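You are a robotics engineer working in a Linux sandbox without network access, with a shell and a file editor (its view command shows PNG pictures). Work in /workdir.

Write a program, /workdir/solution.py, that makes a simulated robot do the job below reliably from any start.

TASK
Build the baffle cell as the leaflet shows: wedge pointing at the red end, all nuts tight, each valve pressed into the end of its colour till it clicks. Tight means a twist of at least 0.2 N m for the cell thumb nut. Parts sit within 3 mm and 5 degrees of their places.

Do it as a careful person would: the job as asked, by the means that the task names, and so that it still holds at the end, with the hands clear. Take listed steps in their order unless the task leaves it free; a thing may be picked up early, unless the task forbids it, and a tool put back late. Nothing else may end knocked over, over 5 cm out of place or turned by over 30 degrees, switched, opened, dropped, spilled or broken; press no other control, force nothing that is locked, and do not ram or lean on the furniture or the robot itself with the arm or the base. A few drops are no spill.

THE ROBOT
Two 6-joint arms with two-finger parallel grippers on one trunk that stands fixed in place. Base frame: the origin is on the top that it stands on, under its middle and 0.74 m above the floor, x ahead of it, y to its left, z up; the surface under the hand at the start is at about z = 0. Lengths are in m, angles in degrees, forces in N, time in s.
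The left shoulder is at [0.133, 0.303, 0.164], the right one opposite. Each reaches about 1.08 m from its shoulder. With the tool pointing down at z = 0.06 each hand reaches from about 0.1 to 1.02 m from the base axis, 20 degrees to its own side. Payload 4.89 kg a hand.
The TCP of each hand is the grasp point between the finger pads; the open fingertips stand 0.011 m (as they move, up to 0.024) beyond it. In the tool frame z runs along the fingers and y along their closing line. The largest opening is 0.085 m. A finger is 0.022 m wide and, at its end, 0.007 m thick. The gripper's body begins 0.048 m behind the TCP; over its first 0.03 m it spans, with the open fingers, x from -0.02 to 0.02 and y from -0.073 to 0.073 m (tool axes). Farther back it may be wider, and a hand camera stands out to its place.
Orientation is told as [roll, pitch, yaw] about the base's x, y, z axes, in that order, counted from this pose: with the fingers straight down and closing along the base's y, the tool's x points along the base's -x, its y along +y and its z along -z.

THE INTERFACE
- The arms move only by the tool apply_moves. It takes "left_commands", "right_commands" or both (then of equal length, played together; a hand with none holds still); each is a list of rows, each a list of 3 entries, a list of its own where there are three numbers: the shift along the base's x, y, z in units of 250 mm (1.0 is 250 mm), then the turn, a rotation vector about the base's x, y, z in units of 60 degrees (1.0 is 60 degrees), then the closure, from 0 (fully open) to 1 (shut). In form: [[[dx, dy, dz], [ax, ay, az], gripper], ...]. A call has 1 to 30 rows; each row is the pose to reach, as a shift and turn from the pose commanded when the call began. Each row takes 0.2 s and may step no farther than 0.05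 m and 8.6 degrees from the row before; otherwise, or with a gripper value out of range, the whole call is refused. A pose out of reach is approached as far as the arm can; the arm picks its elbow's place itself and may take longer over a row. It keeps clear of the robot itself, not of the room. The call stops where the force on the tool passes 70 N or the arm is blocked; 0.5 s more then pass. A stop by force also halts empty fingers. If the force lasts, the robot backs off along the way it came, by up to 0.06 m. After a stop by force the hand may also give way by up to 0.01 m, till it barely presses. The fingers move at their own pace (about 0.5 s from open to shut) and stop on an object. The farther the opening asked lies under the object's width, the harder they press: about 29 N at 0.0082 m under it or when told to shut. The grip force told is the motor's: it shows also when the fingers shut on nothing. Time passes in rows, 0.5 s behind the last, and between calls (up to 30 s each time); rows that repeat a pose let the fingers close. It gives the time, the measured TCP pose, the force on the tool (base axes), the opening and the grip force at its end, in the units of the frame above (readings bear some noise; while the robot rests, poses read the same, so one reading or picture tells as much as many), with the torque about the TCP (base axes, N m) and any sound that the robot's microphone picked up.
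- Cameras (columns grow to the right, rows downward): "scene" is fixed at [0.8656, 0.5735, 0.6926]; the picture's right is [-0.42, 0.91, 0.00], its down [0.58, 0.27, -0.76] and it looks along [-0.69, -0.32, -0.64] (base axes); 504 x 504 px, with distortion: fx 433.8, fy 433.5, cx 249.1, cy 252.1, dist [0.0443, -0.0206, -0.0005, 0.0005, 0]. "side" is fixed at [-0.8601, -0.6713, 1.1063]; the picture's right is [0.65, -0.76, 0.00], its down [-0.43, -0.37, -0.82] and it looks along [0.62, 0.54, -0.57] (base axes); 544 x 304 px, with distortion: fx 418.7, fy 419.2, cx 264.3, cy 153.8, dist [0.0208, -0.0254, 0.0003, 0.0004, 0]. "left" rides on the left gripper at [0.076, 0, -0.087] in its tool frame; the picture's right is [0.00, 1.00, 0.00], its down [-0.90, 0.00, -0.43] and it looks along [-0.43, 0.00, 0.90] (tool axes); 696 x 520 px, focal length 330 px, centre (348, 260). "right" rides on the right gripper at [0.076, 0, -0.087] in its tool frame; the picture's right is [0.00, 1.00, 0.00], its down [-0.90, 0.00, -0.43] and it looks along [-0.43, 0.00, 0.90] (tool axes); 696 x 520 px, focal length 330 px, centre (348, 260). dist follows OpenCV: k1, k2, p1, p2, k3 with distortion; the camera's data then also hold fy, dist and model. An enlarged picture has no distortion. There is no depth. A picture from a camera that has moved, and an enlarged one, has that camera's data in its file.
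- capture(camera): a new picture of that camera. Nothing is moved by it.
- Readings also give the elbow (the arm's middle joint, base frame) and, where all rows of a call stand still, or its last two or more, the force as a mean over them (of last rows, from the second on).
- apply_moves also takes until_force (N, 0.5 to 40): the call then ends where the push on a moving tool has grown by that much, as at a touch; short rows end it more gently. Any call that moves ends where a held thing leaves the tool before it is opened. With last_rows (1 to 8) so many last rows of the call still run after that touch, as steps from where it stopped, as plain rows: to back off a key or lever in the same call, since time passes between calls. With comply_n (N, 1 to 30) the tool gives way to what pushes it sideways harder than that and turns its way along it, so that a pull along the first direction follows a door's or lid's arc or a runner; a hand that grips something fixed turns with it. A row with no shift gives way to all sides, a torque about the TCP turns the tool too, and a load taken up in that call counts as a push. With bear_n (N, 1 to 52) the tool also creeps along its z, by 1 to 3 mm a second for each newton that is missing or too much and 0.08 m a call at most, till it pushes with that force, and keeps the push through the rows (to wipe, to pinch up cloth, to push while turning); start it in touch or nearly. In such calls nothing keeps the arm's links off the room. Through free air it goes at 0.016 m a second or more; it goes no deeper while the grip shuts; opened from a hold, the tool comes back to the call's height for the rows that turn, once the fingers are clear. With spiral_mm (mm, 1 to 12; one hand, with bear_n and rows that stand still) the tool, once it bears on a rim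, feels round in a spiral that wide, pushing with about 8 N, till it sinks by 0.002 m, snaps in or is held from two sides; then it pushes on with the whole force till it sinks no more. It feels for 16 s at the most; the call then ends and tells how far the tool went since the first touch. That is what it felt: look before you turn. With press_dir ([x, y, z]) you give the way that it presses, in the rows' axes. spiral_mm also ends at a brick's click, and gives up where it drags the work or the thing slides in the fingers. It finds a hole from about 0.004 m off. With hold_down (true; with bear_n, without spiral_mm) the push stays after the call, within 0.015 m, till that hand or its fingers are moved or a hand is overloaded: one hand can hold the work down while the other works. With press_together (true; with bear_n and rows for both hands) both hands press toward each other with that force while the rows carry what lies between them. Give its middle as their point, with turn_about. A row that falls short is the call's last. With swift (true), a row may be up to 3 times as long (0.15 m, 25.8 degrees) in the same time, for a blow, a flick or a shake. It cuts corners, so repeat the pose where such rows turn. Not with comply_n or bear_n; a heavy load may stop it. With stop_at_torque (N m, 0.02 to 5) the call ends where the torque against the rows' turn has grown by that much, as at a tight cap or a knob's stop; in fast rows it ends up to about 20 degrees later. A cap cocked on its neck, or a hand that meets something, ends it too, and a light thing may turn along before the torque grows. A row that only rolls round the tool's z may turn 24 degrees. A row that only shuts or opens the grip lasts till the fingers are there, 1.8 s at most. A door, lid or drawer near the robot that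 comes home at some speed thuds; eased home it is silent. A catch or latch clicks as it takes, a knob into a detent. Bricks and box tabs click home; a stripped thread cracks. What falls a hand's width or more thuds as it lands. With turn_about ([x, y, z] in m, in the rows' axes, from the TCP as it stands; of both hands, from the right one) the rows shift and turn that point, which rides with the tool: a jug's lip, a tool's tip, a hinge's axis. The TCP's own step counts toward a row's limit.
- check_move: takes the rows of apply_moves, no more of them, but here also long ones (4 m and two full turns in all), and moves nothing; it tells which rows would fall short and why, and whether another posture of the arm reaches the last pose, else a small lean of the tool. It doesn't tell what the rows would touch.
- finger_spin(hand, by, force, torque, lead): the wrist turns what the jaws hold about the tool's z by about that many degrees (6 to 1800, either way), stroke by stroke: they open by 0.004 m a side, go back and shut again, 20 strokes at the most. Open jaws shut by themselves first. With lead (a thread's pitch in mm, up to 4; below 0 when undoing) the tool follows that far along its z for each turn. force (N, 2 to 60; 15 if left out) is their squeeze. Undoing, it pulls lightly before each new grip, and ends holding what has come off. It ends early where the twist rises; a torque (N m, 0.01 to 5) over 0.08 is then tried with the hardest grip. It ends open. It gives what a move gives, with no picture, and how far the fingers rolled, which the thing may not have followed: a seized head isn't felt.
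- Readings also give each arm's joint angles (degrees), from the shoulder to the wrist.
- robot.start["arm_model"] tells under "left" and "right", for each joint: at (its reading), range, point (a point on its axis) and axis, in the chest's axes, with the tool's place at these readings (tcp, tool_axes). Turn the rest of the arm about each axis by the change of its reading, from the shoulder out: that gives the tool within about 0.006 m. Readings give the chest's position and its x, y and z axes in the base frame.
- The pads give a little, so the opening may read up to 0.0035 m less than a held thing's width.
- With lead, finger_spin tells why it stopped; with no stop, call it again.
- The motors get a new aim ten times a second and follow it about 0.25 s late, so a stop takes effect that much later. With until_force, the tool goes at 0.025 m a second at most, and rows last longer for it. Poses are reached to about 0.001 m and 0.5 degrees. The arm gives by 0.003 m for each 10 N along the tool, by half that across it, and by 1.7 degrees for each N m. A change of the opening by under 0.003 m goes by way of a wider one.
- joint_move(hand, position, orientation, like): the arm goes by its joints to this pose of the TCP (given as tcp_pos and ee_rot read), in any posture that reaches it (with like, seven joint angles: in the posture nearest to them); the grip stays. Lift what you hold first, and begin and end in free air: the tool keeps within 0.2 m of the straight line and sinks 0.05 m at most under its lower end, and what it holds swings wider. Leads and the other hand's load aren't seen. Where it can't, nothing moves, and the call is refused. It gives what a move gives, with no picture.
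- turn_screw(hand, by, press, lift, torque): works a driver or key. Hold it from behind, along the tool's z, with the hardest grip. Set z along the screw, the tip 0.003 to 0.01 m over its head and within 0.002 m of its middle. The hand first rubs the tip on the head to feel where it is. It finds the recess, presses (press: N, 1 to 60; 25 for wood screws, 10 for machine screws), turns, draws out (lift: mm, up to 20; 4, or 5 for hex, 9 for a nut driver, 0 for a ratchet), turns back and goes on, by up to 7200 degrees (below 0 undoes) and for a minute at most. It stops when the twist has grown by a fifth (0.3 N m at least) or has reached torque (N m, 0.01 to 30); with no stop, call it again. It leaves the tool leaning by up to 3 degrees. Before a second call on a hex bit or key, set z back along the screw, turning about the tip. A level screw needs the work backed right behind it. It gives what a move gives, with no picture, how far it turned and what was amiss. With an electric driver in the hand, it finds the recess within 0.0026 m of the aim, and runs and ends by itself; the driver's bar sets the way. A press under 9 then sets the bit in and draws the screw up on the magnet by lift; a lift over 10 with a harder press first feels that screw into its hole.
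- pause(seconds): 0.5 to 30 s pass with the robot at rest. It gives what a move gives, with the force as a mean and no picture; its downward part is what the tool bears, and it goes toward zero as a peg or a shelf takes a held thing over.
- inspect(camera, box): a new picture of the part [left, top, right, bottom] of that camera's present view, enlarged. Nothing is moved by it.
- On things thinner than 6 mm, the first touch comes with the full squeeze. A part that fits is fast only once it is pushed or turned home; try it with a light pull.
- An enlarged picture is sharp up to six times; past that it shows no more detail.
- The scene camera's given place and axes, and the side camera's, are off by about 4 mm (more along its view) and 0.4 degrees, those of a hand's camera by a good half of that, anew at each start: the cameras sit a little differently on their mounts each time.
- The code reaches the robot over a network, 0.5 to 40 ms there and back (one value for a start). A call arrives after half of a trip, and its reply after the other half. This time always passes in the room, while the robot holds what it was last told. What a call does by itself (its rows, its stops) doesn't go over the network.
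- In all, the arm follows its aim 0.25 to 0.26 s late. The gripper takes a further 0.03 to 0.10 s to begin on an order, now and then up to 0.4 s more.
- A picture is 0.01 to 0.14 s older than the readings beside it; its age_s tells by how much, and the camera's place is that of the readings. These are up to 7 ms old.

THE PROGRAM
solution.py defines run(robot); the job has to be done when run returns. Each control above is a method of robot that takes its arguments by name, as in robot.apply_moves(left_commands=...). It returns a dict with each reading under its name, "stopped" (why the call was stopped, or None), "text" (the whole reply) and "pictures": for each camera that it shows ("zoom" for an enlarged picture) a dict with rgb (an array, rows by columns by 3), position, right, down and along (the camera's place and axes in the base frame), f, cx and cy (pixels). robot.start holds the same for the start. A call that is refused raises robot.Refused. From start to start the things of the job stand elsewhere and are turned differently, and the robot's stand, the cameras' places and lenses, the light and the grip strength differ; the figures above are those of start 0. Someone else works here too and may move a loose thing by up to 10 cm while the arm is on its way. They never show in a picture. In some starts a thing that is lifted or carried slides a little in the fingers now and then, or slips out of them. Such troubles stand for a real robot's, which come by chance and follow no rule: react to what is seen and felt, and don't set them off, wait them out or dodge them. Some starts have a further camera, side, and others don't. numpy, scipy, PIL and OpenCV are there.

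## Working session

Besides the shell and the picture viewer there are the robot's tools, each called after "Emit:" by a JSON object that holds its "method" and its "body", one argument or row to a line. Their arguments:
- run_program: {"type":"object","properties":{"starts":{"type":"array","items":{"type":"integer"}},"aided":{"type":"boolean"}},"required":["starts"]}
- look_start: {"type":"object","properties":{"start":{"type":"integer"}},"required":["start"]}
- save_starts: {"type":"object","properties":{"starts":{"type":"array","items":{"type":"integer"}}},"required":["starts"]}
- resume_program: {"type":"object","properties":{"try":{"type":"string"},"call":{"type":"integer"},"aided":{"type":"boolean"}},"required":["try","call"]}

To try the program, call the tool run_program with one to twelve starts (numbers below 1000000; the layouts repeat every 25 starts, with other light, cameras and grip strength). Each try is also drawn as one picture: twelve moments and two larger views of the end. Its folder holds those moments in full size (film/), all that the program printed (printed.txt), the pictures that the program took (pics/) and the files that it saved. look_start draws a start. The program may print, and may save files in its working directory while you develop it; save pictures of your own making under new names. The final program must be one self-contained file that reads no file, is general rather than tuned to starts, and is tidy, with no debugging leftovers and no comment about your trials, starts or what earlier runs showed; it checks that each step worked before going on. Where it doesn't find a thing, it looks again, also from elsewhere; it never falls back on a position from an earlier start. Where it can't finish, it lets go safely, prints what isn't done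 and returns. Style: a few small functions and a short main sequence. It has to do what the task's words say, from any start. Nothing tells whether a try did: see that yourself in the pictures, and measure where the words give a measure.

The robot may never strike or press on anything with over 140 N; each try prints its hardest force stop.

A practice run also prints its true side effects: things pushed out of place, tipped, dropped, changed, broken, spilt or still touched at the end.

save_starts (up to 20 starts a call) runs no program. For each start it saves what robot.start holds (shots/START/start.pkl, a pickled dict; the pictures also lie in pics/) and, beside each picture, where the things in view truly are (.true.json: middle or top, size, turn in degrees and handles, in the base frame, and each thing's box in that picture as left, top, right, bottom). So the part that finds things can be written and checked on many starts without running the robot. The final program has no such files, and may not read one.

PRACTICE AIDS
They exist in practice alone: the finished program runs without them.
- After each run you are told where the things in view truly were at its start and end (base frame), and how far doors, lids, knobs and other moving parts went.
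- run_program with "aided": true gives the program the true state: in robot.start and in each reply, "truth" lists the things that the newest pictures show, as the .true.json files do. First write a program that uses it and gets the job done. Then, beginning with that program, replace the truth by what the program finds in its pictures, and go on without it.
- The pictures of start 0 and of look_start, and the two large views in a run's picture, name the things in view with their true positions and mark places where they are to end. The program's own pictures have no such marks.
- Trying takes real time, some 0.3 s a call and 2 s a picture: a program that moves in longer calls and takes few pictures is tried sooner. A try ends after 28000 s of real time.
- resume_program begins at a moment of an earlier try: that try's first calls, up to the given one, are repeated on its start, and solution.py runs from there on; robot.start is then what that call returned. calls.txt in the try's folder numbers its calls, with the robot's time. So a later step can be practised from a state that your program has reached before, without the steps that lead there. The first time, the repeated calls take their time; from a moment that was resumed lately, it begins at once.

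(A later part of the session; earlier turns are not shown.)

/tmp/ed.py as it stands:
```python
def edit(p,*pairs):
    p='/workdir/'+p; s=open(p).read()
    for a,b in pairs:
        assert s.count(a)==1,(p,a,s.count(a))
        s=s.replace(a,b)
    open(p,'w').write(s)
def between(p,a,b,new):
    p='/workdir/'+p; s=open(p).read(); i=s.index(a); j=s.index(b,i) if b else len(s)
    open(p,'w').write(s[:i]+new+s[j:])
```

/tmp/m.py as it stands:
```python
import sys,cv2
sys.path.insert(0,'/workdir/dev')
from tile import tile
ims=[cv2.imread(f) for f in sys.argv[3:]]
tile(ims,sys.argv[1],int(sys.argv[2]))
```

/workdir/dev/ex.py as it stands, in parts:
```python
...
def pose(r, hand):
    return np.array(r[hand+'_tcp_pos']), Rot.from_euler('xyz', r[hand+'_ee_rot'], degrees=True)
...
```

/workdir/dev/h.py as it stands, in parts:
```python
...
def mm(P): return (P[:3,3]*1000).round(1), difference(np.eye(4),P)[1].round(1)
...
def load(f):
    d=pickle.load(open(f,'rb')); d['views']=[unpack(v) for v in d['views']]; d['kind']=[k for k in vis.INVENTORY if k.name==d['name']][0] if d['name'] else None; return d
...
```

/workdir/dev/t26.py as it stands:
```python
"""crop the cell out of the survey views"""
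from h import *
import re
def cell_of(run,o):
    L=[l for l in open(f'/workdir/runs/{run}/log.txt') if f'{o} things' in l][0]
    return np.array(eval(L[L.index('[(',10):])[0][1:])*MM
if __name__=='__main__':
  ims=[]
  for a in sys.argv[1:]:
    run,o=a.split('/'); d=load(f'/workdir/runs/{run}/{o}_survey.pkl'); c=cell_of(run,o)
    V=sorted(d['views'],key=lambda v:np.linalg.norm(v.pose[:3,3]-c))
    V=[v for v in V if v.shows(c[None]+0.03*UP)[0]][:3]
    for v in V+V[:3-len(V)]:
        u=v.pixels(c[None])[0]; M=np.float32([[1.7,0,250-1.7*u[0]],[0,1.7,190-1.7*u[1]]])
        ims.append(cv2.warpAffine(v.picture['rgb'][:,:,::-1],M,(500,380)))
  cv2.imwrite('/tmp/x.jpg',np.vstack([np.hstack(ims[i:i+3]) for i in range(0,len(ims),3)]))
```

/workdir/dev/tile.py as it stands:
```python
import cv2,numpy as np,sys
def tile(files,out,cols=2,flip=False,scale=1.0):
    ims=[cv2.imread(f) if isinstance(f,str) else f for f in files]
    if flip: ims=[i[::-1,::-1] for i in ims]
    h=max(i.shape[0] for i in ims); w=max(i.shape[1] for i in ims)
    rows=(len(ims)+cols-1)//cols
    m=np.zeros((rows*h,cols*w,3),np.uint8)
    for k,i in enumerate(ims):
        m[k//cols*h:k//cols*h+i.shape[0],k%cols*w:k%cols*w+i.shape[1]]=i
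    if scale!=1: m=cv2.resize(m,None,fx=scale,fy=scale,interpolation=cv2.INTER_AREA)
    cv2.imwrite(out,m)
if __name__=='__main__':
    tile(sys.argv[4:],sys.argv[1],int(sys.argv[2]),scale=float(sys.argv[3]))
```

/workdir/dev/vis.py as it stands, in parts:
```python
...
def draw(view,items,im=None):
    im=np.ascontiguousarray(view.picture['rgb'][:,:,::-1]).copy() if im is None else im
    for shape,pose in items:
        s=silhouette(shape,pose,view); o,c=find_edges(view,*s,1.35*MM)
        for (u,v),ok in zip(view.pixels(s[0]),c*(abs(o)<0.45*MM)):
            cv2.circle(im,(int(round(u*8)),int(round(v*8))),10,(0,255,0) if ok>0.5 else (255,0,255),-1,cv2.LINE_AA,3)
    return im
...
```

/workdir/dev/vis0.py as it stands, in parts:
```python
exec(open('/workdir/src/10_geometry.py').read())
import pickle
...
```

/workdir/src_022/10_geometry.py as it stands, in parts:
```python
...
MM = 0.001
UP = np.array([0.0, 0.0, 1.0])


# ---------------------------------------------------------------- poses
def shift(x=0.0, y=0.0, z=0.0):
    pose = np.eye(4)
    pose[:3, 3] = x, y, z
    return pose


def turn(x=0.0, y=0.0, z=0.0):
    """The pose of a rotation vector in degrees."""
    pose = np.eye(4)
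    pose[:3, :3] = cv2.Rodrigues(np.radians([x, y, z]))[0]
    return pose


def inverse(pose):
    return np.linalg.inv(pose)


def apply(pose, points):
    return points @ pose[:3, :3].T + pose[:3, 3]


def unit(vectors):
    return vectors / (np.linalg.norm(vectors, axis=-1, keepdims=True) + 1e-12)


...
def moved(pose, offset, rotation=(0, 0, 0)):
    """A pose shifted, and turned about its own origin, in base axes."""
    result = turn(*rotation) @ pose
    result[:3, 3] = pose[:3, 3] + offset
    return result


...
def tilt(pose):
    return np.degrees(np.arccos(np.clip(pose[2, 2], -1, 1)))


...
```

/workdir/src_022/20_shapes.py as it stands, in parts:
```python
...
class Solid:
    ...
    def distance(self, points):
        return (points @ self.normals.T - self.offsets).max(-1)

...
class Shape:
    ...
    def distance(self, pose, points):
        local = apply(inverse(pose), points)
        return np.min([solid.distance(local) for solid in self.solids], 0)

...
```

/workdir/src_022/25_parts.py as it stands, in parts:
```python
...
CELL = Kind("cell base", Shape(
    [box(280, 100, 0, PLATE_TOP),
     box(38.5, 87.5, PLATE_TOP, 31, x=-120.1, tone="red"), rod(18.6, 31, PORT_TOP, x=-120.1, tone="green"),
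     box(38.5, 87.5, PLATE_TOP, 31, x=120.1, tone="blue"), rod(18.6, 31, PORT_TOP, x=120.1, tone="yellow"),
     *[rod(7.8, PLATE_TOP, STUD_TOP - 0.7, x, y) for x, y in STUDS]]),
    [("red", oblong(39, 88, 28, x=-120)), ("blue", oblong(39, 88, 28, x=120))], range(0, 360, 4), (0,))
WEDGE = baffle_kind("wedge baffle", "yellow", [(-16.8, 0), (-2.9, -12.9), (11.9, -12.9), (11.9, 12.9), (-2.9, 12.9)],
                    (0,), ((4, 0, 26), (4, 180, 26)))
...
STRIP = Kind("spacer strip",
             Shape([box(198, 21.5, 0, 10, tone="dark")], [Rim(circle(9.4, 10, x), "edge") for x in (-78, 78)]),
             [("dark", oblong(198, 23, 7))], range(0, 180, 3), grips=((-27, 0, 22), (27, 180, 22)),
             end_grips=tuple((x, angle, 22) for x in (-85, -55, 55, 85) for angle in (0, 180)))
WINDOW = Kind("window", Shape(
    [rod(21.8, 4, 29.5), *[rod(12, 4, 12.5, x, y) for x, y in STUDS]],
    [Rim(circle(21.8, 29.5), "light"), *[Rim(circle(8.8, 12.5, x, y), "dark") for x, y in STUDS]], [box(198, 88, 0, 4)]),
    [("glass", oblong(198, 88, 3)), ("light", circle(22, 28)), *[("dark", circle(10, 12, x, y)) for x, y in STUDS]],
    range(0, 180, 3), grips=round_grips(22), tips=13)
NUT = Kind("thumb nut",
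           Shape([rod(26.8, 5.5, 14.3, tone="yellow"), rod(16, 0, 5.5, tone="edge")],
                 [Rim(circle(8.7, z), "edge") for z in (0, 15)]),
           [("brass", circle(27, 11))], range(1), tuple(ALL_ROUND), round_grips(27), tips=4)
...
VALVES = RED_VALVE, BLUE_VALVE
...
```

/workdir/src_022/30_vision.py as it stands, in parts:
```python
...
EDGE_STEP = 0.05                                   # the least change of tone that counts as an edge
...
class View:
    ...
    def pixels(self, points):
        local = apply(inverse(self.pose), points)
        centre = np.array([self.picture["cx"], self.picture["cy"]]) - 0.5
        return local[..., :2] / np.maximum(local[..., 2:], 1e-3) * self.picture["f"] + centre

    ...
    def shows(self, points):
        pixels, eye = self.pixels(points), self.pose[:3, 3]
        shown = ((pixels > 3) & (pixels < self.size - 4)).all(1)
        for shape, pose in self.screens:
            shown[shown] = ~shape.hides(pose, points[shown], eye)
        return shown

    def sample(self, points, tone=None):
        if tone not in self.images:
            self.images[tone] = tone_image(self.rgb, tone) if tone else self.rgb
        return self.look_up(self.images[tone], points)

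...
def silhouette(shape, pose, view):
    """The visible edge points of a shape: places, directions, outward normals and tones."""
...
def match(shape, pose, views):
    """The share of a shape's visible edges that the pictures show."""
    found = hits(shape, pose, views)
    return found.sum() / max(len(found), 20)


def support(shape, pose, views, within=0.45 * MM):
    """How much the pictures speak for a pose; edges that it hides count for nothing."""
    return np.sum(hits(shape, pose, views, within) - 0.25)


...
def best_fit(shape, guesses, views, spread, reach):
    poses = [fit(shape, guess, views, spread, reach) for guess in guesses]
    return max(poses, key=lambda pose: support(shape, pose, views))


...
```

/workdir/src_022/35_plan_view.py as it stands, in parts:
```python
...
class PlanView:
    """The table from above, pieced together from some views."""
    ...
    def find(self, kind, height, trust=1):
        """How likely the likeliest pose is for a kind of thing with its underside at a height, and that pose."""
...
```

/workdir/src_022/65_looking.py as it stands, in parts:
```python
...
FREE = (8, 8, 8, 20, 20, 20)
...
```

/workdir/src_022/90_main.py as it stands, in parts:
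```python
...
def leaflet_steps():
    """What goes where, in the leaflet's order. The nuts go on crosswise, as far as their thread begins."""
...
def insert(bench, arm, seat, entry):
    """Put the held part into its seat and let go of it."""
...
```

View /tmp/x.jpg

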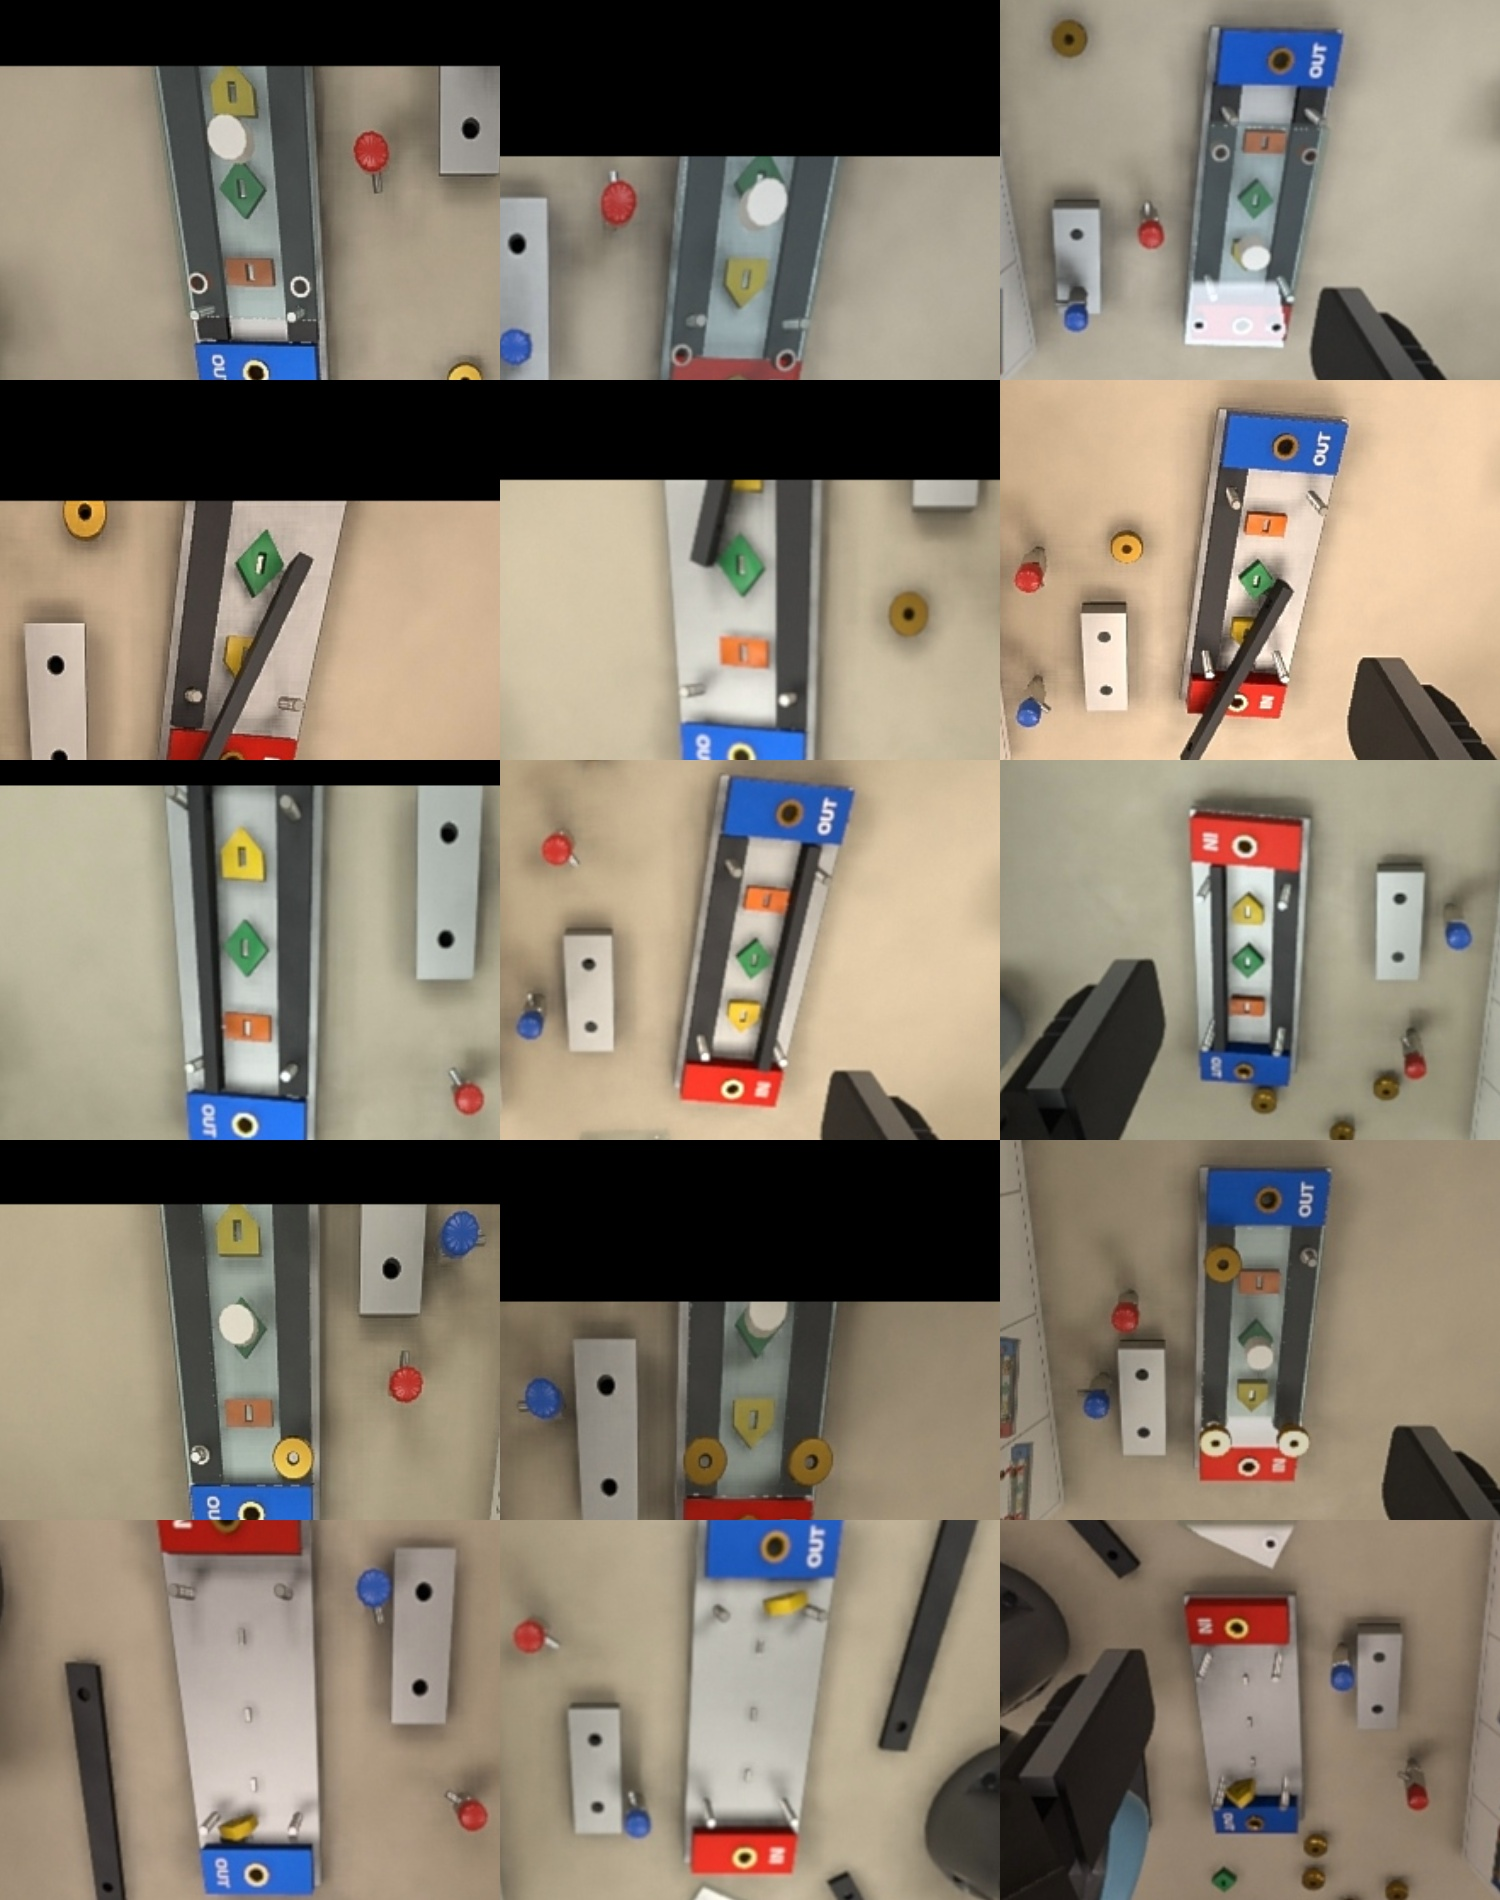

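```bash
cd /workdir; python3 -c "import numpy,scipy,cv2;print(numpy.__version__,scipy.__version__,cv2.__version__)"; cat >> src/30_vision.py <<'EOF'


def rough_support(shape, poses, views, width):
    """Like support(), but coarse, and for many poses at once: how the tones drop across the silhouette."""
    total = 0
    for view, tone in itertools.product(views, set(shape.tones) - {"edge", "crease"}):
        edges = np.float32(shape.edges[shape.tones == tone])
        points, along, face, other = np.split(edges[::1 + len(edges) // 70], 4, 1)
        rays = unit(np.float32(inverse(poses) @ view.pose[:, 3])[:, None, :3] - points)
        outward = np.cross(along, rays)
        outward *= np.sign(dot(outward, face + other))[..., None]
        inside, outside = (view.sample(apply(poses, points + side * width * unit(outward)), tone) for side in (-1, 1))
        weights = np.sqrt(dot(outward, outward)) * (dot(rays, face) * dot(rays, other) < 0)
        total += dot(weights, np.tanh((inside - outside) / (3 * EDGE_STEP)) - 0.25)
    return total


def scattered(poses, count, shifts, turns):
    """Chance poses round each of some poses; the spreads are along (m) and about (degrees) their own axes."""
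    poses = np.repeat(poses, count, 0)
    steps = np.tile(np.eye(4), (len(poses), 1, 1))
    steps[:, :3, 3] = CHANCE.normal(size=(len(poses), 3)) * shifts
    steps[:, :3, :3] = Rotation.from_rotvec(CHANCE.normal(size=(len(poses), 3)) * turns, degrees=True).as_matrix()
    return poses @ steps


def search(shape, starts, views, obstacles):
    """The likeliest poses of a shape, reached by climbing from some starts. None lies inside an obstacle."""
    def scores(poses, width):
        middles = poses[:, :3, 3]
        room = np.min([middles[:, 2]] + [other.distance(place, middles) for other, place in obstacles], 0)
        return rough_support(shape, poses @ inverse(middle), views, width) - 1000 * (room < 2 * MM)

    middle, size = shift(*shape.corners.mean(0)), np.ptp(shape.corners, axis=0)
    levers = np.sqrt(size @ size - size ** 2) / 2
    poses = starts @ middle
    for count, width in zip(np.geomspace(200, 8, 16).astype(int), np.geomspace(4 * MM, 1.2 * MM, 16)):
        poses = poses[np.argsort(-scores(poses, width))[:count]]
        broods = np.concatenate([poses[:, None]] + [
            scattered(poses, 8, step, np.degrees(step / levers)).reshape(count, -1, 4, 4)
            for step in (width * 0.3, width, width * 2.5)], 1)
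        poses = broods[np.arange(count), scores(broods.reshape(-1, 4, 4), width).reshape(count, -1).argmax(1)]
    return poses @ inverse(middle)
EOF
cat > /tmp/e1.py <<'EOF'
import sys; sys.path.insert(0,'/tmp')
from ed import *
edit('src/10_geometry.py',
('''    return points @ pose[:3, :3].T + pose[:3, 3]
''','''    """Points taken through a pose; or sets of points, each through its own."""
    offset = pose[:3, 3] if pose.ndim == 2 else pose[:, None, :3, 3]
    return points @ np.swapaxes(pose[..., :3, :3], -1, -2) + offset


def dot(first, second):
    return np.einsum("...i,...i", first, second)
'''),
('return vectors / (np.linalg.norm(vectors, axis=-1, keepdims=True) + 1e-12)','return vectors / (np.sqrt(dot(vectors, vectors))[..., None] + 1e-12)'),
('UP = np.array([0.0, 0.0, 1.0])\n','UP = np.array([0.0, 0.0, 1.0])\nCHANCE = np.random.default_rng(0)\n'))
EOF
python3 /tmp/e1.py; cat > dev/t27.py <<'EOF'
"""search on the survey views of hard falls"""
from t26 import *
def starts_for(kind,guess,n=12000):
    middle=shift(*kind.shape.corners.mean(0)); c=(guess@middle)[:3,3]
    long=np.ptp(kind.shape.corners[:,0])>0.1
    heading=np.degrees(np.arctan2(guess[1,0],guess[0,0]))
    A=kind.attitudes if not long else ([np.eye(4),turn(x=90)] if kind is STRIP else [np.eye(4)])
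    base=scattered((shift(c[0],c[1],0.03)@turn(z=heading))[None],n,(.025,.025,.02),(0,0,20 if long else 180))
    base=scattered(base,1,0,(10,10,0))
    return base@np.array(A)[np.arange(n)%len(A)]@inverse(middle)
def fitted(cell,n):
    return [(CELL.shape,cell)]+[(s.kind.shape,cell@s.seat) for s in leaflet_steps()[:n]]
if __name__=='__main__':
  ims=[]
  for a,kind,n,g in (('022_start164/o053',WINDOW,5,(273,108)),('022_start171/o060',STRIP,4,(281,201)),('022_start167/o070',STRIP,4,(252,62)),('022_start166/o116',NUT,8,(361,183)),('022_start169/o010',WEDGE,0,(272,240))):
    run,o=a.split('/'); d=load(f'/workdir/runs/{run}/{o}_survey.pkl'); T=PlanView(d['views']); cell=T.find(CELL,0)[1]; c=np.r_[g,30]*MM
    V=sorted(d['views'],key=lambda v:np.linalg.norm(v.pose[:3,3]-c))
    V=[v for v in V if v.shows(c[None]+0.03*UP)[0]][:3]
    guess=moved(cell,c-cell[:3,3])
    for rep in range(3):
        t0=time.time(); P=search(kind.shape,starts_for(kind,guess),V,fitted(cell,n)); t1=time.time()
        B=best_fit(kind.shape,P,V,FREE,0.003)
        print(a,*mm(inverse(cell)@B),round(match(kind.shape,B,V),2),rough_support(kind.shape,P,V,.0015).round(),round(t1-t0,1),round(time.time()-t1,1))
    for v in V+V[:3-len(V)]:
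        u=v.pixels(c[None])[0]; M=np.float32([[1.7,0,250-1.7*u[0]],[0,1.7,190-1.7*u[1]]])
        ims.append(cv2.warpAffine(draw(v,[(kind.shape,B)]),M,(500,380)))
  cv2.imwrite('/tmp/x.jpg',np.vstack([np.hstack(ims[i:i+3]) for i in range(0,len(ims),3)]))
EOF
cd dev; python3 t27.py
```

```text
2.3.5 1.16.1 4.12.0
022_start164/o053 [-20.1  10.7  51. ] [-0.  -1.1 -0.7] 0.91 [126. 124. 122. 122. 122.  70.  64.  63.] 2.9 0.4
022_start164/o053 [-20.1  10.7  51. ] [-0.  -1.1 -0.7] 0.92 [126. 118.  82.  72.  79.  66.  64.  64.] 2.4 0.4
022_start164/o053 [-20.1  10.7  51. ] [-0.1 -1.1 -0.6] 0.92 [122. 113. 113.  78.  78.  77.  61.  59.] 2.6 0.4
022_start171/o060 [-88.4  10.9  39.6] [ 87.3  -8.1 -19.4] 0.91 [38. 37. 38. 39. 37. 38. 36. 33.] 2.1 0.6
022_start171/o060 [-88.4  10.9  39.7] [ 87.2  -8.1 -19.4] 0.91 [40. 40. 40. 38. 38. 38. 38. 38.] 1.5 0.4
022_start171/o060 [-88.4  10.9  39.7] [ 87.2  -8.1 -19.4] 0.91 [40. 40. 39. 39. 37. 38. 37. 37.] 1.6 0.4
022_start167/o070 [ -0.7 -17.9  28.8] [66.2  3.9 -3. ] 0.77 [40. 40. 40. 40. 40. 40. 40. 40.] 1.6 0.4
022_start167/o070 [ -0.5 -16.9  28.7] [84.8  2.7 -2.9] 0.89 [41. 41. 41. 41. 40. 40. 40. 40.] 1.5 0.3
022_start167/o070 [ -0.4 -19.7  21.3] [58.7  0.   1. ] 0.71 [41. 40. 40. 40. 40. 40. 40. 40.] 1.4 0.3
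022_start166/o116 [-85.6  31.8  61.8] [ 11.9 143.8 -15.5] 0.58 [10. 10. 10. 10.  9.  9.  9.  9.] 2.1 0.4
022_start166/o116 [-85.1  30.2  59.4] [-102.6  116.8  -39. ] 0.6 [10. 11. 10. 10. 10.  9.  9.  9.] 1.5 0.5
022_start166/o116 [-84.5  27.1  60.1] [-85.  120.5  -8.5] 0.59 [10. 11. 10. 10. 10. 10. 10.  9.] 1.6 0.6
022_start169/o010 [ 82.6 -11.7  26.7] [-17.1  89.7  16.7] 0.74 [22. 22. 22. 22. 22. 22. 22. 22.] 1.7 0.4
022_start169/o010 [91.1 -9.1 26.6] [ 111.    12.2 -126.1] 0.78 [22. 22. 22. 22. 22. 22. 22. 22.] 1.6 0.4
022_start169/o010 [91.9 -8.  26.5] [ 115.    19.7 -115.5] 0.73 [22. 22. 22. 22. 22. 22. 22. 22.] 1.7 0.3
```

```bash
cd /workdir/dev; cat > t28.py <<'EOF'
"""search on examine dumps, from a disturbed guess"""
from t27 import *
import re
def fallen(kind,guess,V,obstacles):
    shape=kind.shape
    P=search(shape,starts_for(kind,guess),V,obstacles)
    body=shift(*shape.solids[0].corners.mean(0))
    P=[p@body@f@inverse(body) for p in P for f in (np.eye(4),turn(x=180))]
    return best_fit(shape,P,V,FREE,0.003)
if __name__=='__main__':
  rng=np.random.default_rng(1); ims=[]; n=0
  for f in sorted(sum([glob.glob(f'/workdir/runs/{r}_examine.pkl') for r in sys.argv[1:]],[])):
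    d=load(f); k=d['kind']; V=d['views']
    if k is CELL or k in VALVES: continue
    m0=match(k.shape,d['pose'],V)
    odd=tilt(d['pose'])>3 or m0<0.6
    if m0<0.3 or not odd and rng.random()>0.06: continue
    guess=moved(d['guess'],np.r_[rng.normal(size=2)*.012,0],(0,0,rng.normal()*10))
    obst=[(s,p) for s,p in V[0].screens if isinstance(s,Shape)][1:]
    t0=time.time(); P=fallen(k,guess,V,obst); m1=match(k.shape,P,V)
    dist=np.linalg.norm(apply(P,k.shape.corners).mean(0)-apply(d['pose'],k.shape.corners).mean(0))/MM
    n+=1
    if odd or dist>1 or m1<m0-.05:
        print(len(ims),f.split('runs/')[1][:-12],k.name,'was',round(m0,2),round(tilt(d['pose'])),'now',round(m1,2),round(tilt(P)),(P[:3,3]/MM).round(),'dist',round(dist,1),round(time.time()-t0,1),flush=True)
        ims.append(np.hstack([draw(v,[(k.shape,P)]) for v in V]))
  print(n)
  for i,m in enumerate(ims): cv2.imwrite(f'/tmp/{os.environ.get("P","r")}{i:02d}.jpg',m)
EOF
(P=r python3 t28.py '022_start1[56][0-4]/*' '022_start159/*' '020*/*' > /tmp/a.txt & P=s python3 t28.py '022_start16[5-9]/*' '022_start171/*' > /tmp/b.txt; wait; cat /tmp/a.txt /tmp/b.txt)
```

```text
0 020_start125/o006 wedge baffle was 0.97 5 now 0.96 5 [86. 99. -0.] dist 0.1 2.0
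1 020_start127/o006 wedge baffle was 0.91 0 now 0.97 2 [376. -65.  -1.] dist 1.1 2.3
2 020_start127/o027 bar baffle was 0.51 0 now 0.94 24 [135. 158.  17.] dist 0.3 1.9
3 020_start127/o033 bar baffle was 0.54 0 now 0.95 24 [135. 158.  17.] dist 0.5 1.9
4 020_start127/o039 bar baffle was 0.55 0 now 0.94 24 [135. 159.  17.] dist 0.2 1.7
5 020_start127/o045 bar baffle was 0.52 0 now 0.94 24 [135. 159.  17.] dist 0.4 1.8
6 020_start127/o051 bar baffle was 0.51 0 now 0.93 24 [135. 158.  17.] dist 0.5 2.5
7 020_start128/o052 spacer strip was 0.56 0 now 0.61 44 [258.  82.  14.] dist 5.4 2.3
8 020_start130/o031 spacer strip was 0.47 0 now 0.98 1 [141. 561.  -0.] dist 26.2 1.6
9 020_start130/o055 spacer strip was 0.59 4 now 0.81 178 [323. 316.  24.] dist 3.3 2.0
10 020_start130/o085 spacer strip was 0.66 4 now 0.82 1 [255. 312.  13.] dist 3.8 1.9
11 020_start131/o033 spacer strip was 0.73 4 now 0.75 5 [335. 103.  14.] dist 0.0 2.3
12 020_start131/o040 spacer strip was 0.61 4 now 0.74 134 [271. 105.  22.] dist 3.0 1.9
13 020_start131/o052 spacer strip was 0.56 5 now 0.69 5 [269. 104.  14.] dist 3.3 1.8
14 020_start132/o013 diamond baffle was 0.86 3 now 0.86 5 [289. -58.   1.] dist 0.1 2.2
15 020_start145/o038 spacer strip was 0.49 0 now 0.98 2 [124. 579.  -0.] dist 25.5 1.5
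16 020_start145/o056 spacer strip was 0.64 5 now 0.69 35 [304. 348.  12.] dist 4.7 2.0
17 020_start145/o062 spacer strip was 0.77 4 now 0.77 4 [299. 348.  13.] dist 0.0 2.0
18 020_start147/o033 spacer strip was 0.69 5 now 0.7 6 [357. -39.  14.] dist 0.1 2.0
19 022_start154/o055 spacer strip was 0.66 5 now 0.73 6 [232.  34.  13.] dist 24.2 1.8
20 022_start154/o096 thumb nut was 0.67 90 now 0.71 90 [507. -72.  14.] dist 0.2 1.9
21 022_start154/o098 thumb nut was 0.5 28 now 0.82 3 [506. -57.   0.] dist 3.6 1.6
22 022_start159/o006 wedge baffle was 0.94 4 now 0.94 5 [ 109. -204.   -1.] dist 0.1 1.7
23 022_start159/o066 spacer strip was 0.83 177 now 0.71 2 [212.  17.  13.] dist 2.8 2.5
24 022_start159/o104 thumb nut was 0.69 91 now 0.69 91 [ 150. -283.   13.] dist 0.0 1.5
25 022_start161/o037 spacer strip was 0.92 9 now 0.92 10 [243. -47.  17.] dist 0.5 1.7
26 022_start161/o073 thumb nut was 0.91 30 now 0.93 30 [216.  37.  46.] dist 0.1 1.9
27 022_start162/o043 spacer strip was 0.81 178 now 0.76 2 [269.  77.  13.] dist 0.1 1.6
28 022_start162/o095 thumb nut was 0.78 177 now 0.77 175 [ 345. -169.   15.] dist 0.1 1.6
29 022_start162/o099 thumb nut was 0.63 91 now 0.65 91 [ 371. -143.   15.] dist 0.1 1.8
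30 022_start163/o006 wedge baffle was 0.96 4 now 0.98 1 [ 212. -304.   -1.] dist 0.3 1.3
31 022_start163/o008 wedge baffle was 0.48 94 now 0.94 2 [ 239. -404.    0.] dist 9.6 1.2
32 022_start163/o061 bar baffle was 0.91 19 now 0.93 19 [154. -17.  15.] dist 0.1 2.2
33 022_start163/o111 thumb nut was 0.67 89 now 0.67 89 [319. -79.  14.] dist 0.0 2.6
34 022_start164/o042 spacer strip was 0.95 10 now 0.95 10 [252. 332.  16.] dist 0.2 2.4
35 022_start164/o062 window was 0.44 99 now 0.41 29 [490. 197.  20.] dist 5.8 3.2
36 022_start164/o063 window was 0.37 99 now 0.32 18 [500. 175.  46.] dist 36.1 3.1
37 022_start164/o076 window was 0.32 85 now 0.47 17 [291. 124.  53.] dist 76.7 3.5
38 022_start164/o077 window was 0.43 89 now 0.44 3 [284. 127.  51.] dist 78.9 3.5
63
0 022_start166/o020 diamond baffle was 0.8 4 now 0.81 7 [163. -95.  -1.] dist 0.2 1.7
1 022_start166/o082 spacer strip was 0.78 91 now 0.78 91 [254. 276.  10.] dist 0.0 2.8
2 022_start166/o098 thumb nut was 0.89 0 now 0.93 1 [439.   5.  -1.] dist 1.3 2.7
3 022_start166/o174 thumb nut was 0.79 174 now 0.78 175 [165.  64.  14.] dist 0.1 2.1
4 022_start166/o178 thumb nut was 0.64 86 now 0.66 93 [161. 102.  15.] dist 0.5 2.3
5 022_start167/o021 diamond baffle was 0.67 92 now 0.66 92 [384.  80.  11.] dist 0.1 1.7
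6 022_start167/o029 diamond baffle was 0.72 91 now 0.72 91 [390.  81.  12.] dist 0.1 1.6
7 022_start167/o037 diamond baffle was 0.73 92 now 0.72 92 [384.  63.  11.] dist 0.2 1.6
8 022_start169/o014 wedge baffle was 0.49 124 now 0.47 45 [362. 140.   8.] dist 2.1 1.8
9 022_start169/o020 wedge baffle was 0.81 90 now 0.8 90 [289. 232.  24.] dist 0.2 1.9
10 022_start171/o027 diamond baffle was 0.8 5 now 0.87 8 [197.  79.   0.] dist 0.1 1.5
11 022_start171/o064 spacer strip was 0.71 78 now 0.74 78 [597. 597.   1.] dist 11.9 1.6
12 022_start171/o066 spacer strip was 0.56 81 now 0.61 99 [590. 580.  15.] dist 23.2 1.6
13 022_start171/o068 spacer strip was 0.36 78 now 0.7 77 [599. 576.   9.] dist 18.2 1.8
14 022_start171/o073 spacer strip was 0.47 88 now 0.65 73 [587. 576.   3.] dist 11.4 2.1
15 022_start171/o082 spacer strip was 0.7 77 now 0.62 101 [598. 587.   2.] dist 12.6 1.7
16 022_start171/o088 spacer strip was 0.72 78 now 0.72 78 [586. 576.   1.] dist 0.6 2.4
19
```

```bash
cd /workdir/runs; python3 /tmp/m.py /tmp/x.jpg 2 /tmp/r07.jpg /tmp/r12.jpg /tmp/r16.jpg /tmp/r13.jpg /tmp/r29.jpg /tmp/s05.jpg; python3 -c "
import cv2; m=cv2.imread('/tmp/x.jpg'); cv2.imwrite('/tmp/x.jpg',cv2.resize(m,None,fx=.75,fy=.75,interpolation=cv2.INTER_AREA))"; grep -B7 -A2 "o040 examine" 020_start131/log.txt | cut -c1-170
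```

```text
[ 398.9 #274] o036 confirm spacer strip right 0.97 [280.9 366.5   0. ] [-0.  0. 77.] moved [-0.2 -0.2  0. ] [-0.  0.  0.]
[ 402.2 #276] play {'until_force': 10} None off [-0.  -0.5  0. ] F [-0.1, 0.3, -0.6] w 0.0221
[ 408.8 #281] o037 confirm cell base right 0.96 [300.7 104.3   0. ] [  0.    0.  -90.8] moved [-0.  -0.1  0. ] [-0.  0. -0.]
[ 408.8 #282] o038 look_in_hand spacer strip right 0.68 [-27.6  -0.1  26.6] [ -0.1 180.    0. ] moved [-0.1  0.  -0. ] [ 0.  -0.   0.1]
[ 417.7 #286] play {'until_force': 5} 16 (right hand): the force on the tool changed by as mu off [-0.5  0.3  2.6] F [-0.6, -0.4, -1.5] w 0.0221
[ 417.7 #286] lower True 0.1
[ 428.8 #297] o039 examine cell base right 0.89 [300.8 104.4   0. ] [  0.    0.  -90.8] moved [0.1 0.  0. ] [ 0. -0. -0.]
[ 435.5 #303] o040 examine spacer strip right 0.61 [268.  106.2  16.5] [-0.4 -4.8 88.9] moved [0.2 1.4 3.5] [ 2.8 -3.4 -0.3]
[ 435.5 #303] sits spacer strip False [ 1.4 -0.2  3.5] [-3.3 -2.8 -0.3]
[ 437.2 #305] choose spacer strip ('right', np.float64(6.7), array([-27. ,   0. ,  26.2]), array([  0., 180.,   0.])) 0.2
```

View /tmp/x.jpg

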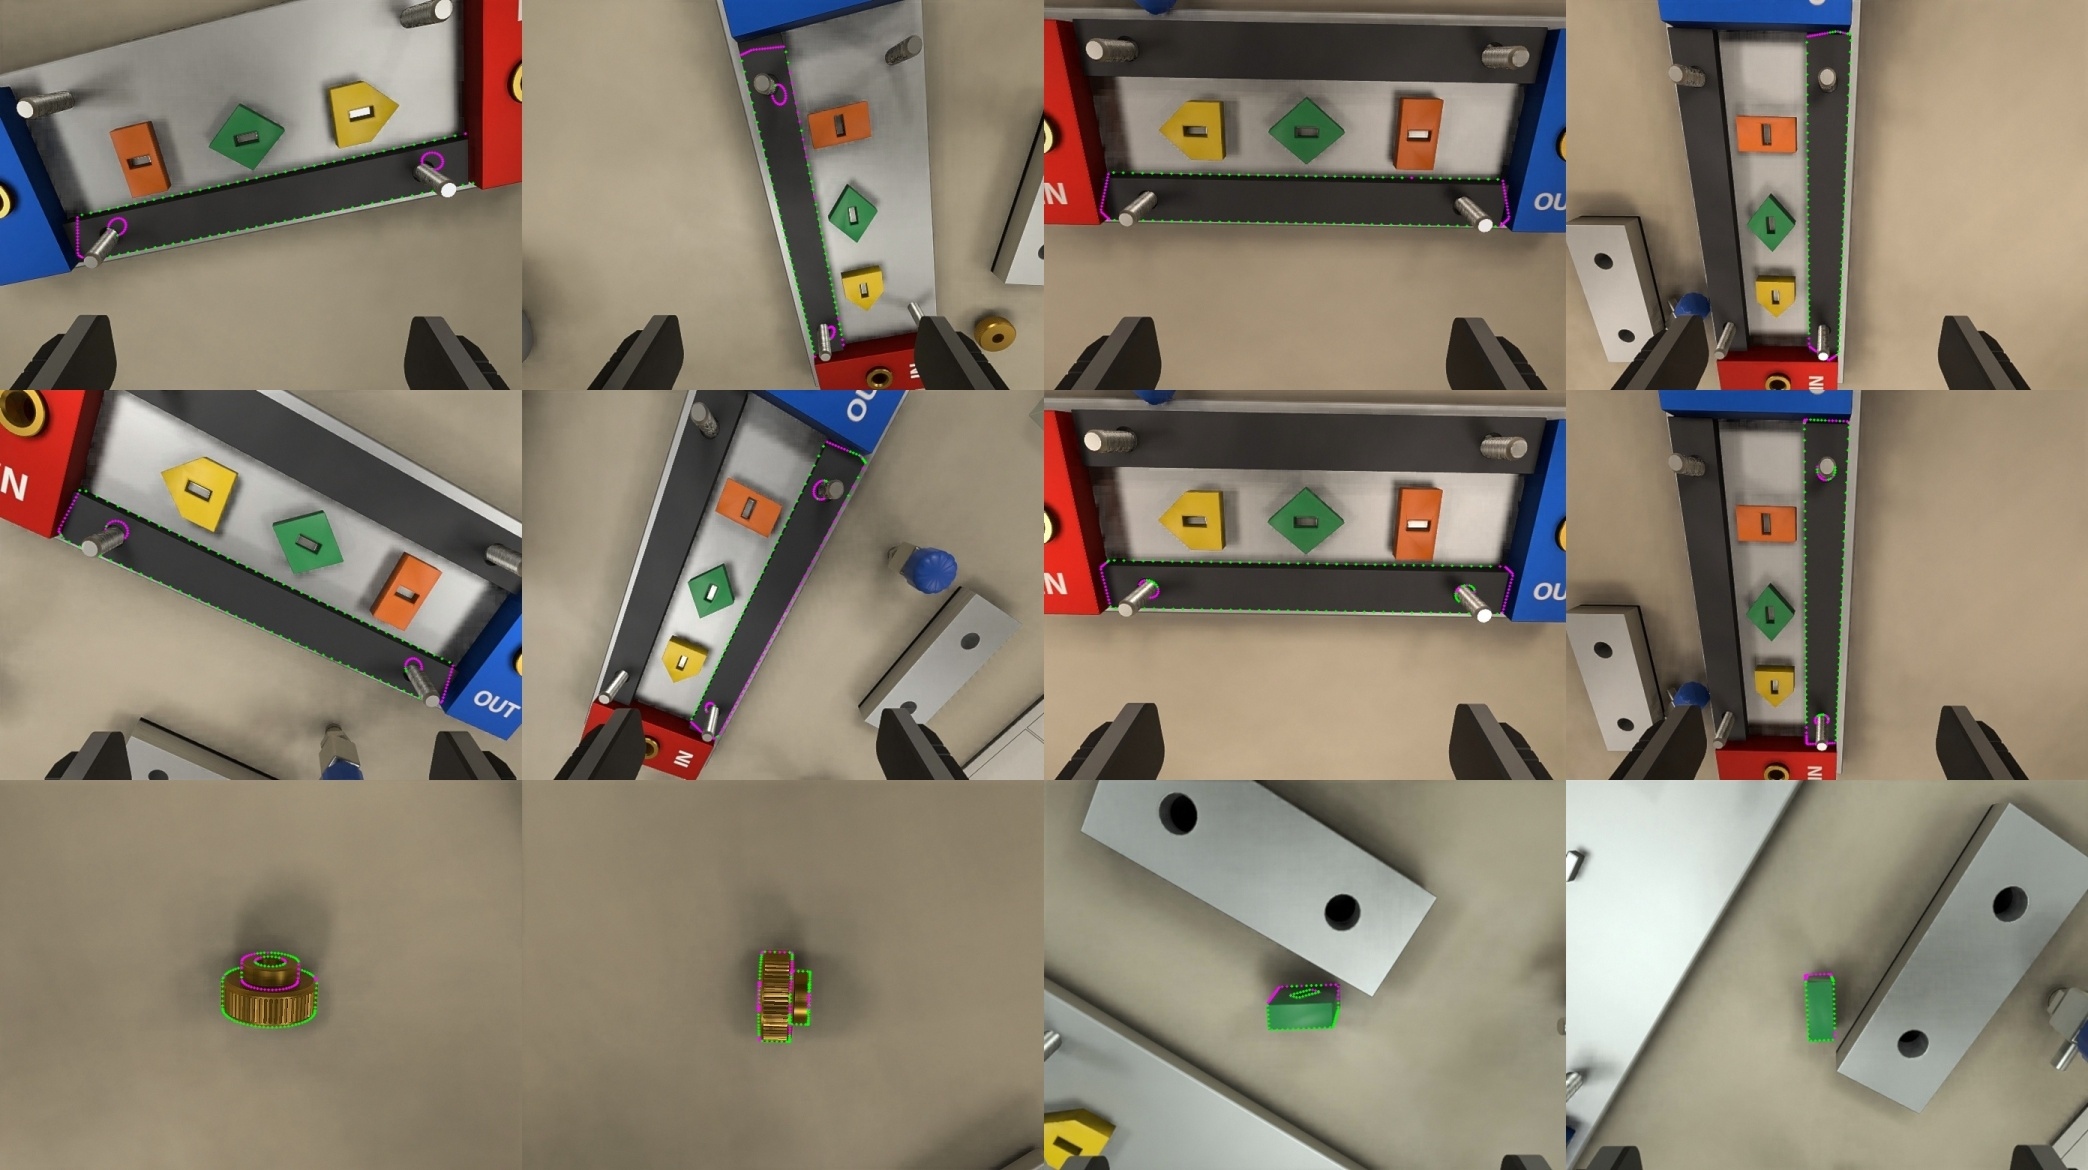

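```bash
cd /workdir/runs; awk -F'[][]' '{split($2,a," "); if (a[1]>520 && a[1]<1140) print}' 022_start159/log.txt | grep -v -E "valve|cell base|things|choose" | cut -c1-175 | head -40; echo; awk -F'[][]' '{split($2,a," "); if (a[1]>440 && a[1]<700) print}' 022_start162/log.txt | grep -v -E "valve|cell base|things|choose" | cut -c1-175 | head -30; python3 /tmp/m.py /tmp/x.jpg 2 022_start159/o040_examine.jpg 022_start159/o066_examine.jpg  022_start162/o035_examine.jpg 022_start162/o043_examine.jpg;  python3 -c "
import cv2; m=cv2.imread('/tmp/x.jpg'); cv2.imwrite('/tmp/x.jpg',cv2.resize(m,None,fx=.7,fy=.7,interpolation=cv2.INTER_AREA))"
```

```text
[ 530.2 #305] o036 confirm spacer strip right 0.99 [182.3 253.2  -0. ] [ 0.  -0.  94.3] moved [ 0.1 -0.1  0. ] [ 0.  0. -0.]
[ 538.5 #309] play {'until_force': 6} None off [-0.4 -0.2  1.2] F [-0.2, -0.6, -0.4] w 0.0339
[ 538.5 #310] o037 confirm spacer strip right 0.99 [182.5 253.1  -0. ] [ 0.  -0.  94.3] moved [ 0.2 -0.   0. ] [-0. -0.  0.]
[ 542.3 #312] play {'until_force': 10} None off [-0.7  0.4 -0.2] F [0.2, 0.6, -0.9] w 0.0222
[ 550.2 #318] o039 look_in_hand spacer strip right 0.8 [-27.1  -0.3  27.1] [ -0.2 180.    0. ] moved [-0.   0.3 -0. ] [0.  0.3 0.2]
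[ 559.4 #322] play {'until_force': 5} 16 (right hand): the force on the tool changed by as mu off [-0.5  0.5  2.9] F [0.2, 0.0, 0.2] w 0.0222
[ 559.4 #322] lower True 0.3
[ 577.9 #339] o041 examine spacer strip right 0.74 [220.9  81.9  13.5] [  0.    0.  171.6] moved [-0.8  0.8  0.5] [ 0.  -0.  -0.1]
[ 577.9 #339] sits spacer strip True [ 0.9 -0.7  0.5] [-0.   0.  -0.1]
[ 577.9 #339] ===== fit_part spacer strip
[ 591.3 #345] o042 examine spacer strip right 1.0 [255.8 410.6  -0. ] [-0. -0. 90.] moved [ 1.8 -0.4 -0. ] [-0. -0. -0.]
[ 595.2 #349] o043 confirm spacer strip right 1.0 [255.8 410.7  -0. ] [-0.  0. 90.] moved [ 0.   0.1 -0. ] [-0. -0.  0.]
[ 602.9 #353] play {'until_force': 6} 6 (right hand): the force on the tool changed by as muc off [ 0.  -1.3  2.9] F [0.2, 0.2, 0.1] w 0.0337
[ 602.9 #353] Setback: the fingers met something beside the spacer strip.
[ 714.0 #404] o048 examine spacer strip left 0.99 [255.7 411.   -0. ] [-0.  0. 90.] moved [ 1.7 -0.  -0. ] [-0.  0.  0.]
[ 738.2 #413] o049 confirm spacer strip right 1.0 [255.8 410.8  -0. ] [ 0.  0. 90.] moved [ 0.1 -0.2  0. ] [ 0. -0. -0.]
[ 747.6 #418] play {'until_force': 6} 7 (right hand): the force on the tool changed by as muc off [-0.   0.8  3.2] F [-0.1, 0.7, -0.3] w 0.0344
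[ 747.6 #418] Setback: the fingers met something beside the spacer strip.
[ 858.8 #469] o054 examine spacer strip left 1.0 [255.6 411.2  -0. ] [-0.  0. 90.] moved [ 1.6  0.2 -0. ] [-0.  0.  0.]
[ 881.1 #477] o055 confirm spacer strip right 1.0 [255.9 410.7  -0. ] [ 0. -0. 90.] moved [ 0.2 -0.5  0. ] [ 0.  -0.  -0.1]
[ 889.1 #481] play {'until_force': 6} 7 (right hand): the force on the tool changed by as muc off [ 0.  -0.1  3.1] F [0.4, 0.3, 0.9] w 0.0344
[ 889.1 #481] Setback: the fingers met something beside the spacer strip.
[ 997.8 #532] o060 examine spacer strip left 1.0 [255.6 411.2  -0. ] [ 0. -0. 90.] moved [ 1.6  0.2 -0. ] [0. 0. 0.]
[1020.6 #540] o061 confirm spacer strip right 1.0 [255.7 410.7  -0. ] [ 0. -0. 90.] moved [ 0.1 -0.5  0. ] [ 0.  0. -0.]
[1028.9 #544] play {'until_force': 6} None off [-0.2  0.9 -0.7] F [-0.1, 0.1, 0.5] w 0.034
[1028.9 #545] o062 confirm spacer strip right 0.98 [255.9 410.9  -0. ] [ 0. -0. 90.] moved [0.2 0.2 0. ] [-0. -0. -0.]
[1032.5 #547] play {'until_force': 10} None off [ 0.5  0.7 -0.1] F [0.7, 0.4, -1.5] w 0.022
[1042.6 #554] o064 look_in_hand spacer strip right 0.84 [-26.1  -0.3  25.9] [   0.2 -178.9    0.2] moved [-0.1 -0.1 -0. ] [-0.   0.9  0.1]
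[1051.7 #558] play {'until_force': 5} 16 (right hand): the force on the tool changed by as mu off [0.  0.3 3.4] F [-0.3, -0.3, 0.7] w 0.022
[1051.7 #558] lower True 1.2
[1070.1 #575] o066 examine spacer strip right 0.83 [215.   16.7  22.4] [176.7 -13.   -0.3] moved [3.  0.7 9.4] [ 26.3 178.   -4.5]
[1070.1 #575] sits spacer strip False [2.8 1.1 9.4] [177.1  -0.    0. ]
[1070.1 #575] sits spacer strip False [-2.8 -1.1  9.4] [  -0.  -179.9   -4.5]
[1070.1 #575] detour spacer strip
[1070.1 #575] detour to None 1.5
[1070.1 #575] stroke spacer strip left [215.   16.4  46.6] [ 90.  155.9   0. ] [  34. -126.    0.] 0.6
[1089.2 #581] o067 confirm spacer strip left 0.65 [212.1  17.2  22.4] [176.7 -13.   -0.3] moved [-2.9  0.5  0. ] [0. 0. 0.]
[1096.7 #585] play {'until_force': 2} 4 (left hand): the force on the tool changed by as much off [-0.   0.5  6.2] F [0.2, 0.1, 0.7] w 0.0003
[1102.5 #586] play {'bear_n': 4, 'press_dir': [0, 0, -1]} None off [ -0.2   0.1 -23. ] F [-0.6, 0.4, 3.0] w 0.0003
[1112.3 #594] o068 examine spacer strip left 0.15 [ 248.2 -108.8   10.3] [ 40.3 126.   95.1] moved [  6.  -13.5 -12.1] [-29.4 -87.9 128. ]

[ 477.2 #291] o035 examine spacer strip left 0.89 [282.7 114.8  -0. ] [  0.   -0.  129.4] moved [-1.3  0.8 -0. ] [0.  0.  0.4]
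[ 477.2 #291] detour spacer strip
[ 477.2 #291] detour to None 4.6
[ 477.2 #291] stroke spacer strip left [282.7 114.8  33.7] [ 46.6 173.9   0. ] [21. 77.  0.] 1.4
[ 488.7 #295] o036 confirm spacer strip left 0.98 [282.8 114.8  -0. ] [  0.   -0.  129.3] moved [ 0.1 -0.   0. ] [ 0.   0.  -0.1]
[ 496.2 #299] play {'until_force': 2} 4 (left hand): the force on the tool changed by as much off [-0.2 -0.1  6.1] F [-0.8, 0.1, 0.4] w 0.0
[ 500.0 #300] play {'bear_n': 4, 'press_dir': [0, 0, -1]} None off [-0.2  0.3 -0.1] F [0.4, -1.4, 4.3] w 0.0
[ 509.7 #308] o037 examine spacer strip left 0.98 [303.4 191.4  -0. ] [  0.   -0.  128.6] moved [ 2.3  6.8 -0. ] [-0.  -0.  -0.7]
[ 517.0 #312] o038 confirm spacer strip left 1.0 [303.3 191.5  -0. ] [  0.   -0.  128.6] moved [-0.1  0.1 -0. ] [0. 0. 0.]
[ 524.9 #316] play {'until_force': 6} None off [-0.  -0.2 -0.1] F [0.7, -0.2, -1.0] w 0.0335
[ 524.9 #317] o039 confirm spacer strip left 0.98 [303.5 191.5  -0. ] [  0.   -0.  128.6] moved [ 0.1 -0.   0. ] [ 0.  0. -0.]
[ 528.4 #319] play {'until_force': 10} None off [0.3 0.8 0. ] F [0.2, 0.2, -1.4] w 0.0216
[ 534.0 #325] o041 look_in_hand spacer strip left 0.78 [-26.9   0.1  26.3] [179.7  -0.1  -0.6] moved [ 0.4 -0.2 -0. ] [-0.   0.2  0.2]
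[ 543.0 #329] play {'until_force': 5} 16 (left hand): the force on the tool changed by as muc off [0.7 0.3 2.9] F [-0.7, -0.3, 0.5] w 0.0216
[ 543.0 #329] lower True 0.3
[ 561.3 #346] o043 examine spacer strip left 0.81 [269.   76.8  23. ] [ 78.1 161.3   3. ] moved [ 0.9 -0.3 10. ] [-110.2  139.7    0.2]
[ 561.3 #346] sits spacer strip False [ 0.8  0.5 10. ] [   0.3 -179.9   -3.2]
[ 561.3 #346] sits spacer strip False [-0.8 -0.5 10. ] [177.9   0.3   0.2]
[ 561.3 #346] detour spacer strip
[ 561.3 #346] detour to None 1.7
[ 561.3 #346] stroke spacer strip left [269.1  76.9  47.1] [ 46.6 173.9   0. ] [ 34. 126.   0.] 0.6
[ 572.6 #350] o044 confirm spacer strip left 1.0 [268.8  76.9  23. ] [ 77.9 161.3   3. ] moved [-0.2  0.1  0. ] [0.  0.  0.1]
[ 580.0 #354] play {'until_force': 2} 4 (left hand): the force on the tool changed by as much off [-0.4  0.2  5.8] F [0.2, -0.4, 0.9] w 0.0
[ 585.8 #355] play {'bear_n': 4, 'press_dir': [0, 0, -1]} None off [  0.3  -1.3 -22.8] F [-2.1, -3.3, 7.0] w 0.0
[ 595.7 #363] o045 examine spacer strip left 0.15 [287.9 194.8  24.9] [-161.   -49.1    2.3] moved [-11.1   5.9   1.9] [  4.3  14.8 -94. ]
[ 618.3 #372] o046 examine spacer strip right 0.15 [287.6 194.7  25.1] [-161.8  -49.3    1.5] moved [-11.4   5.7   2.1] [  4.6  13.8 -94.1]
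[ 618.3 #372] Setback: the spacer strip is not where it was.
```

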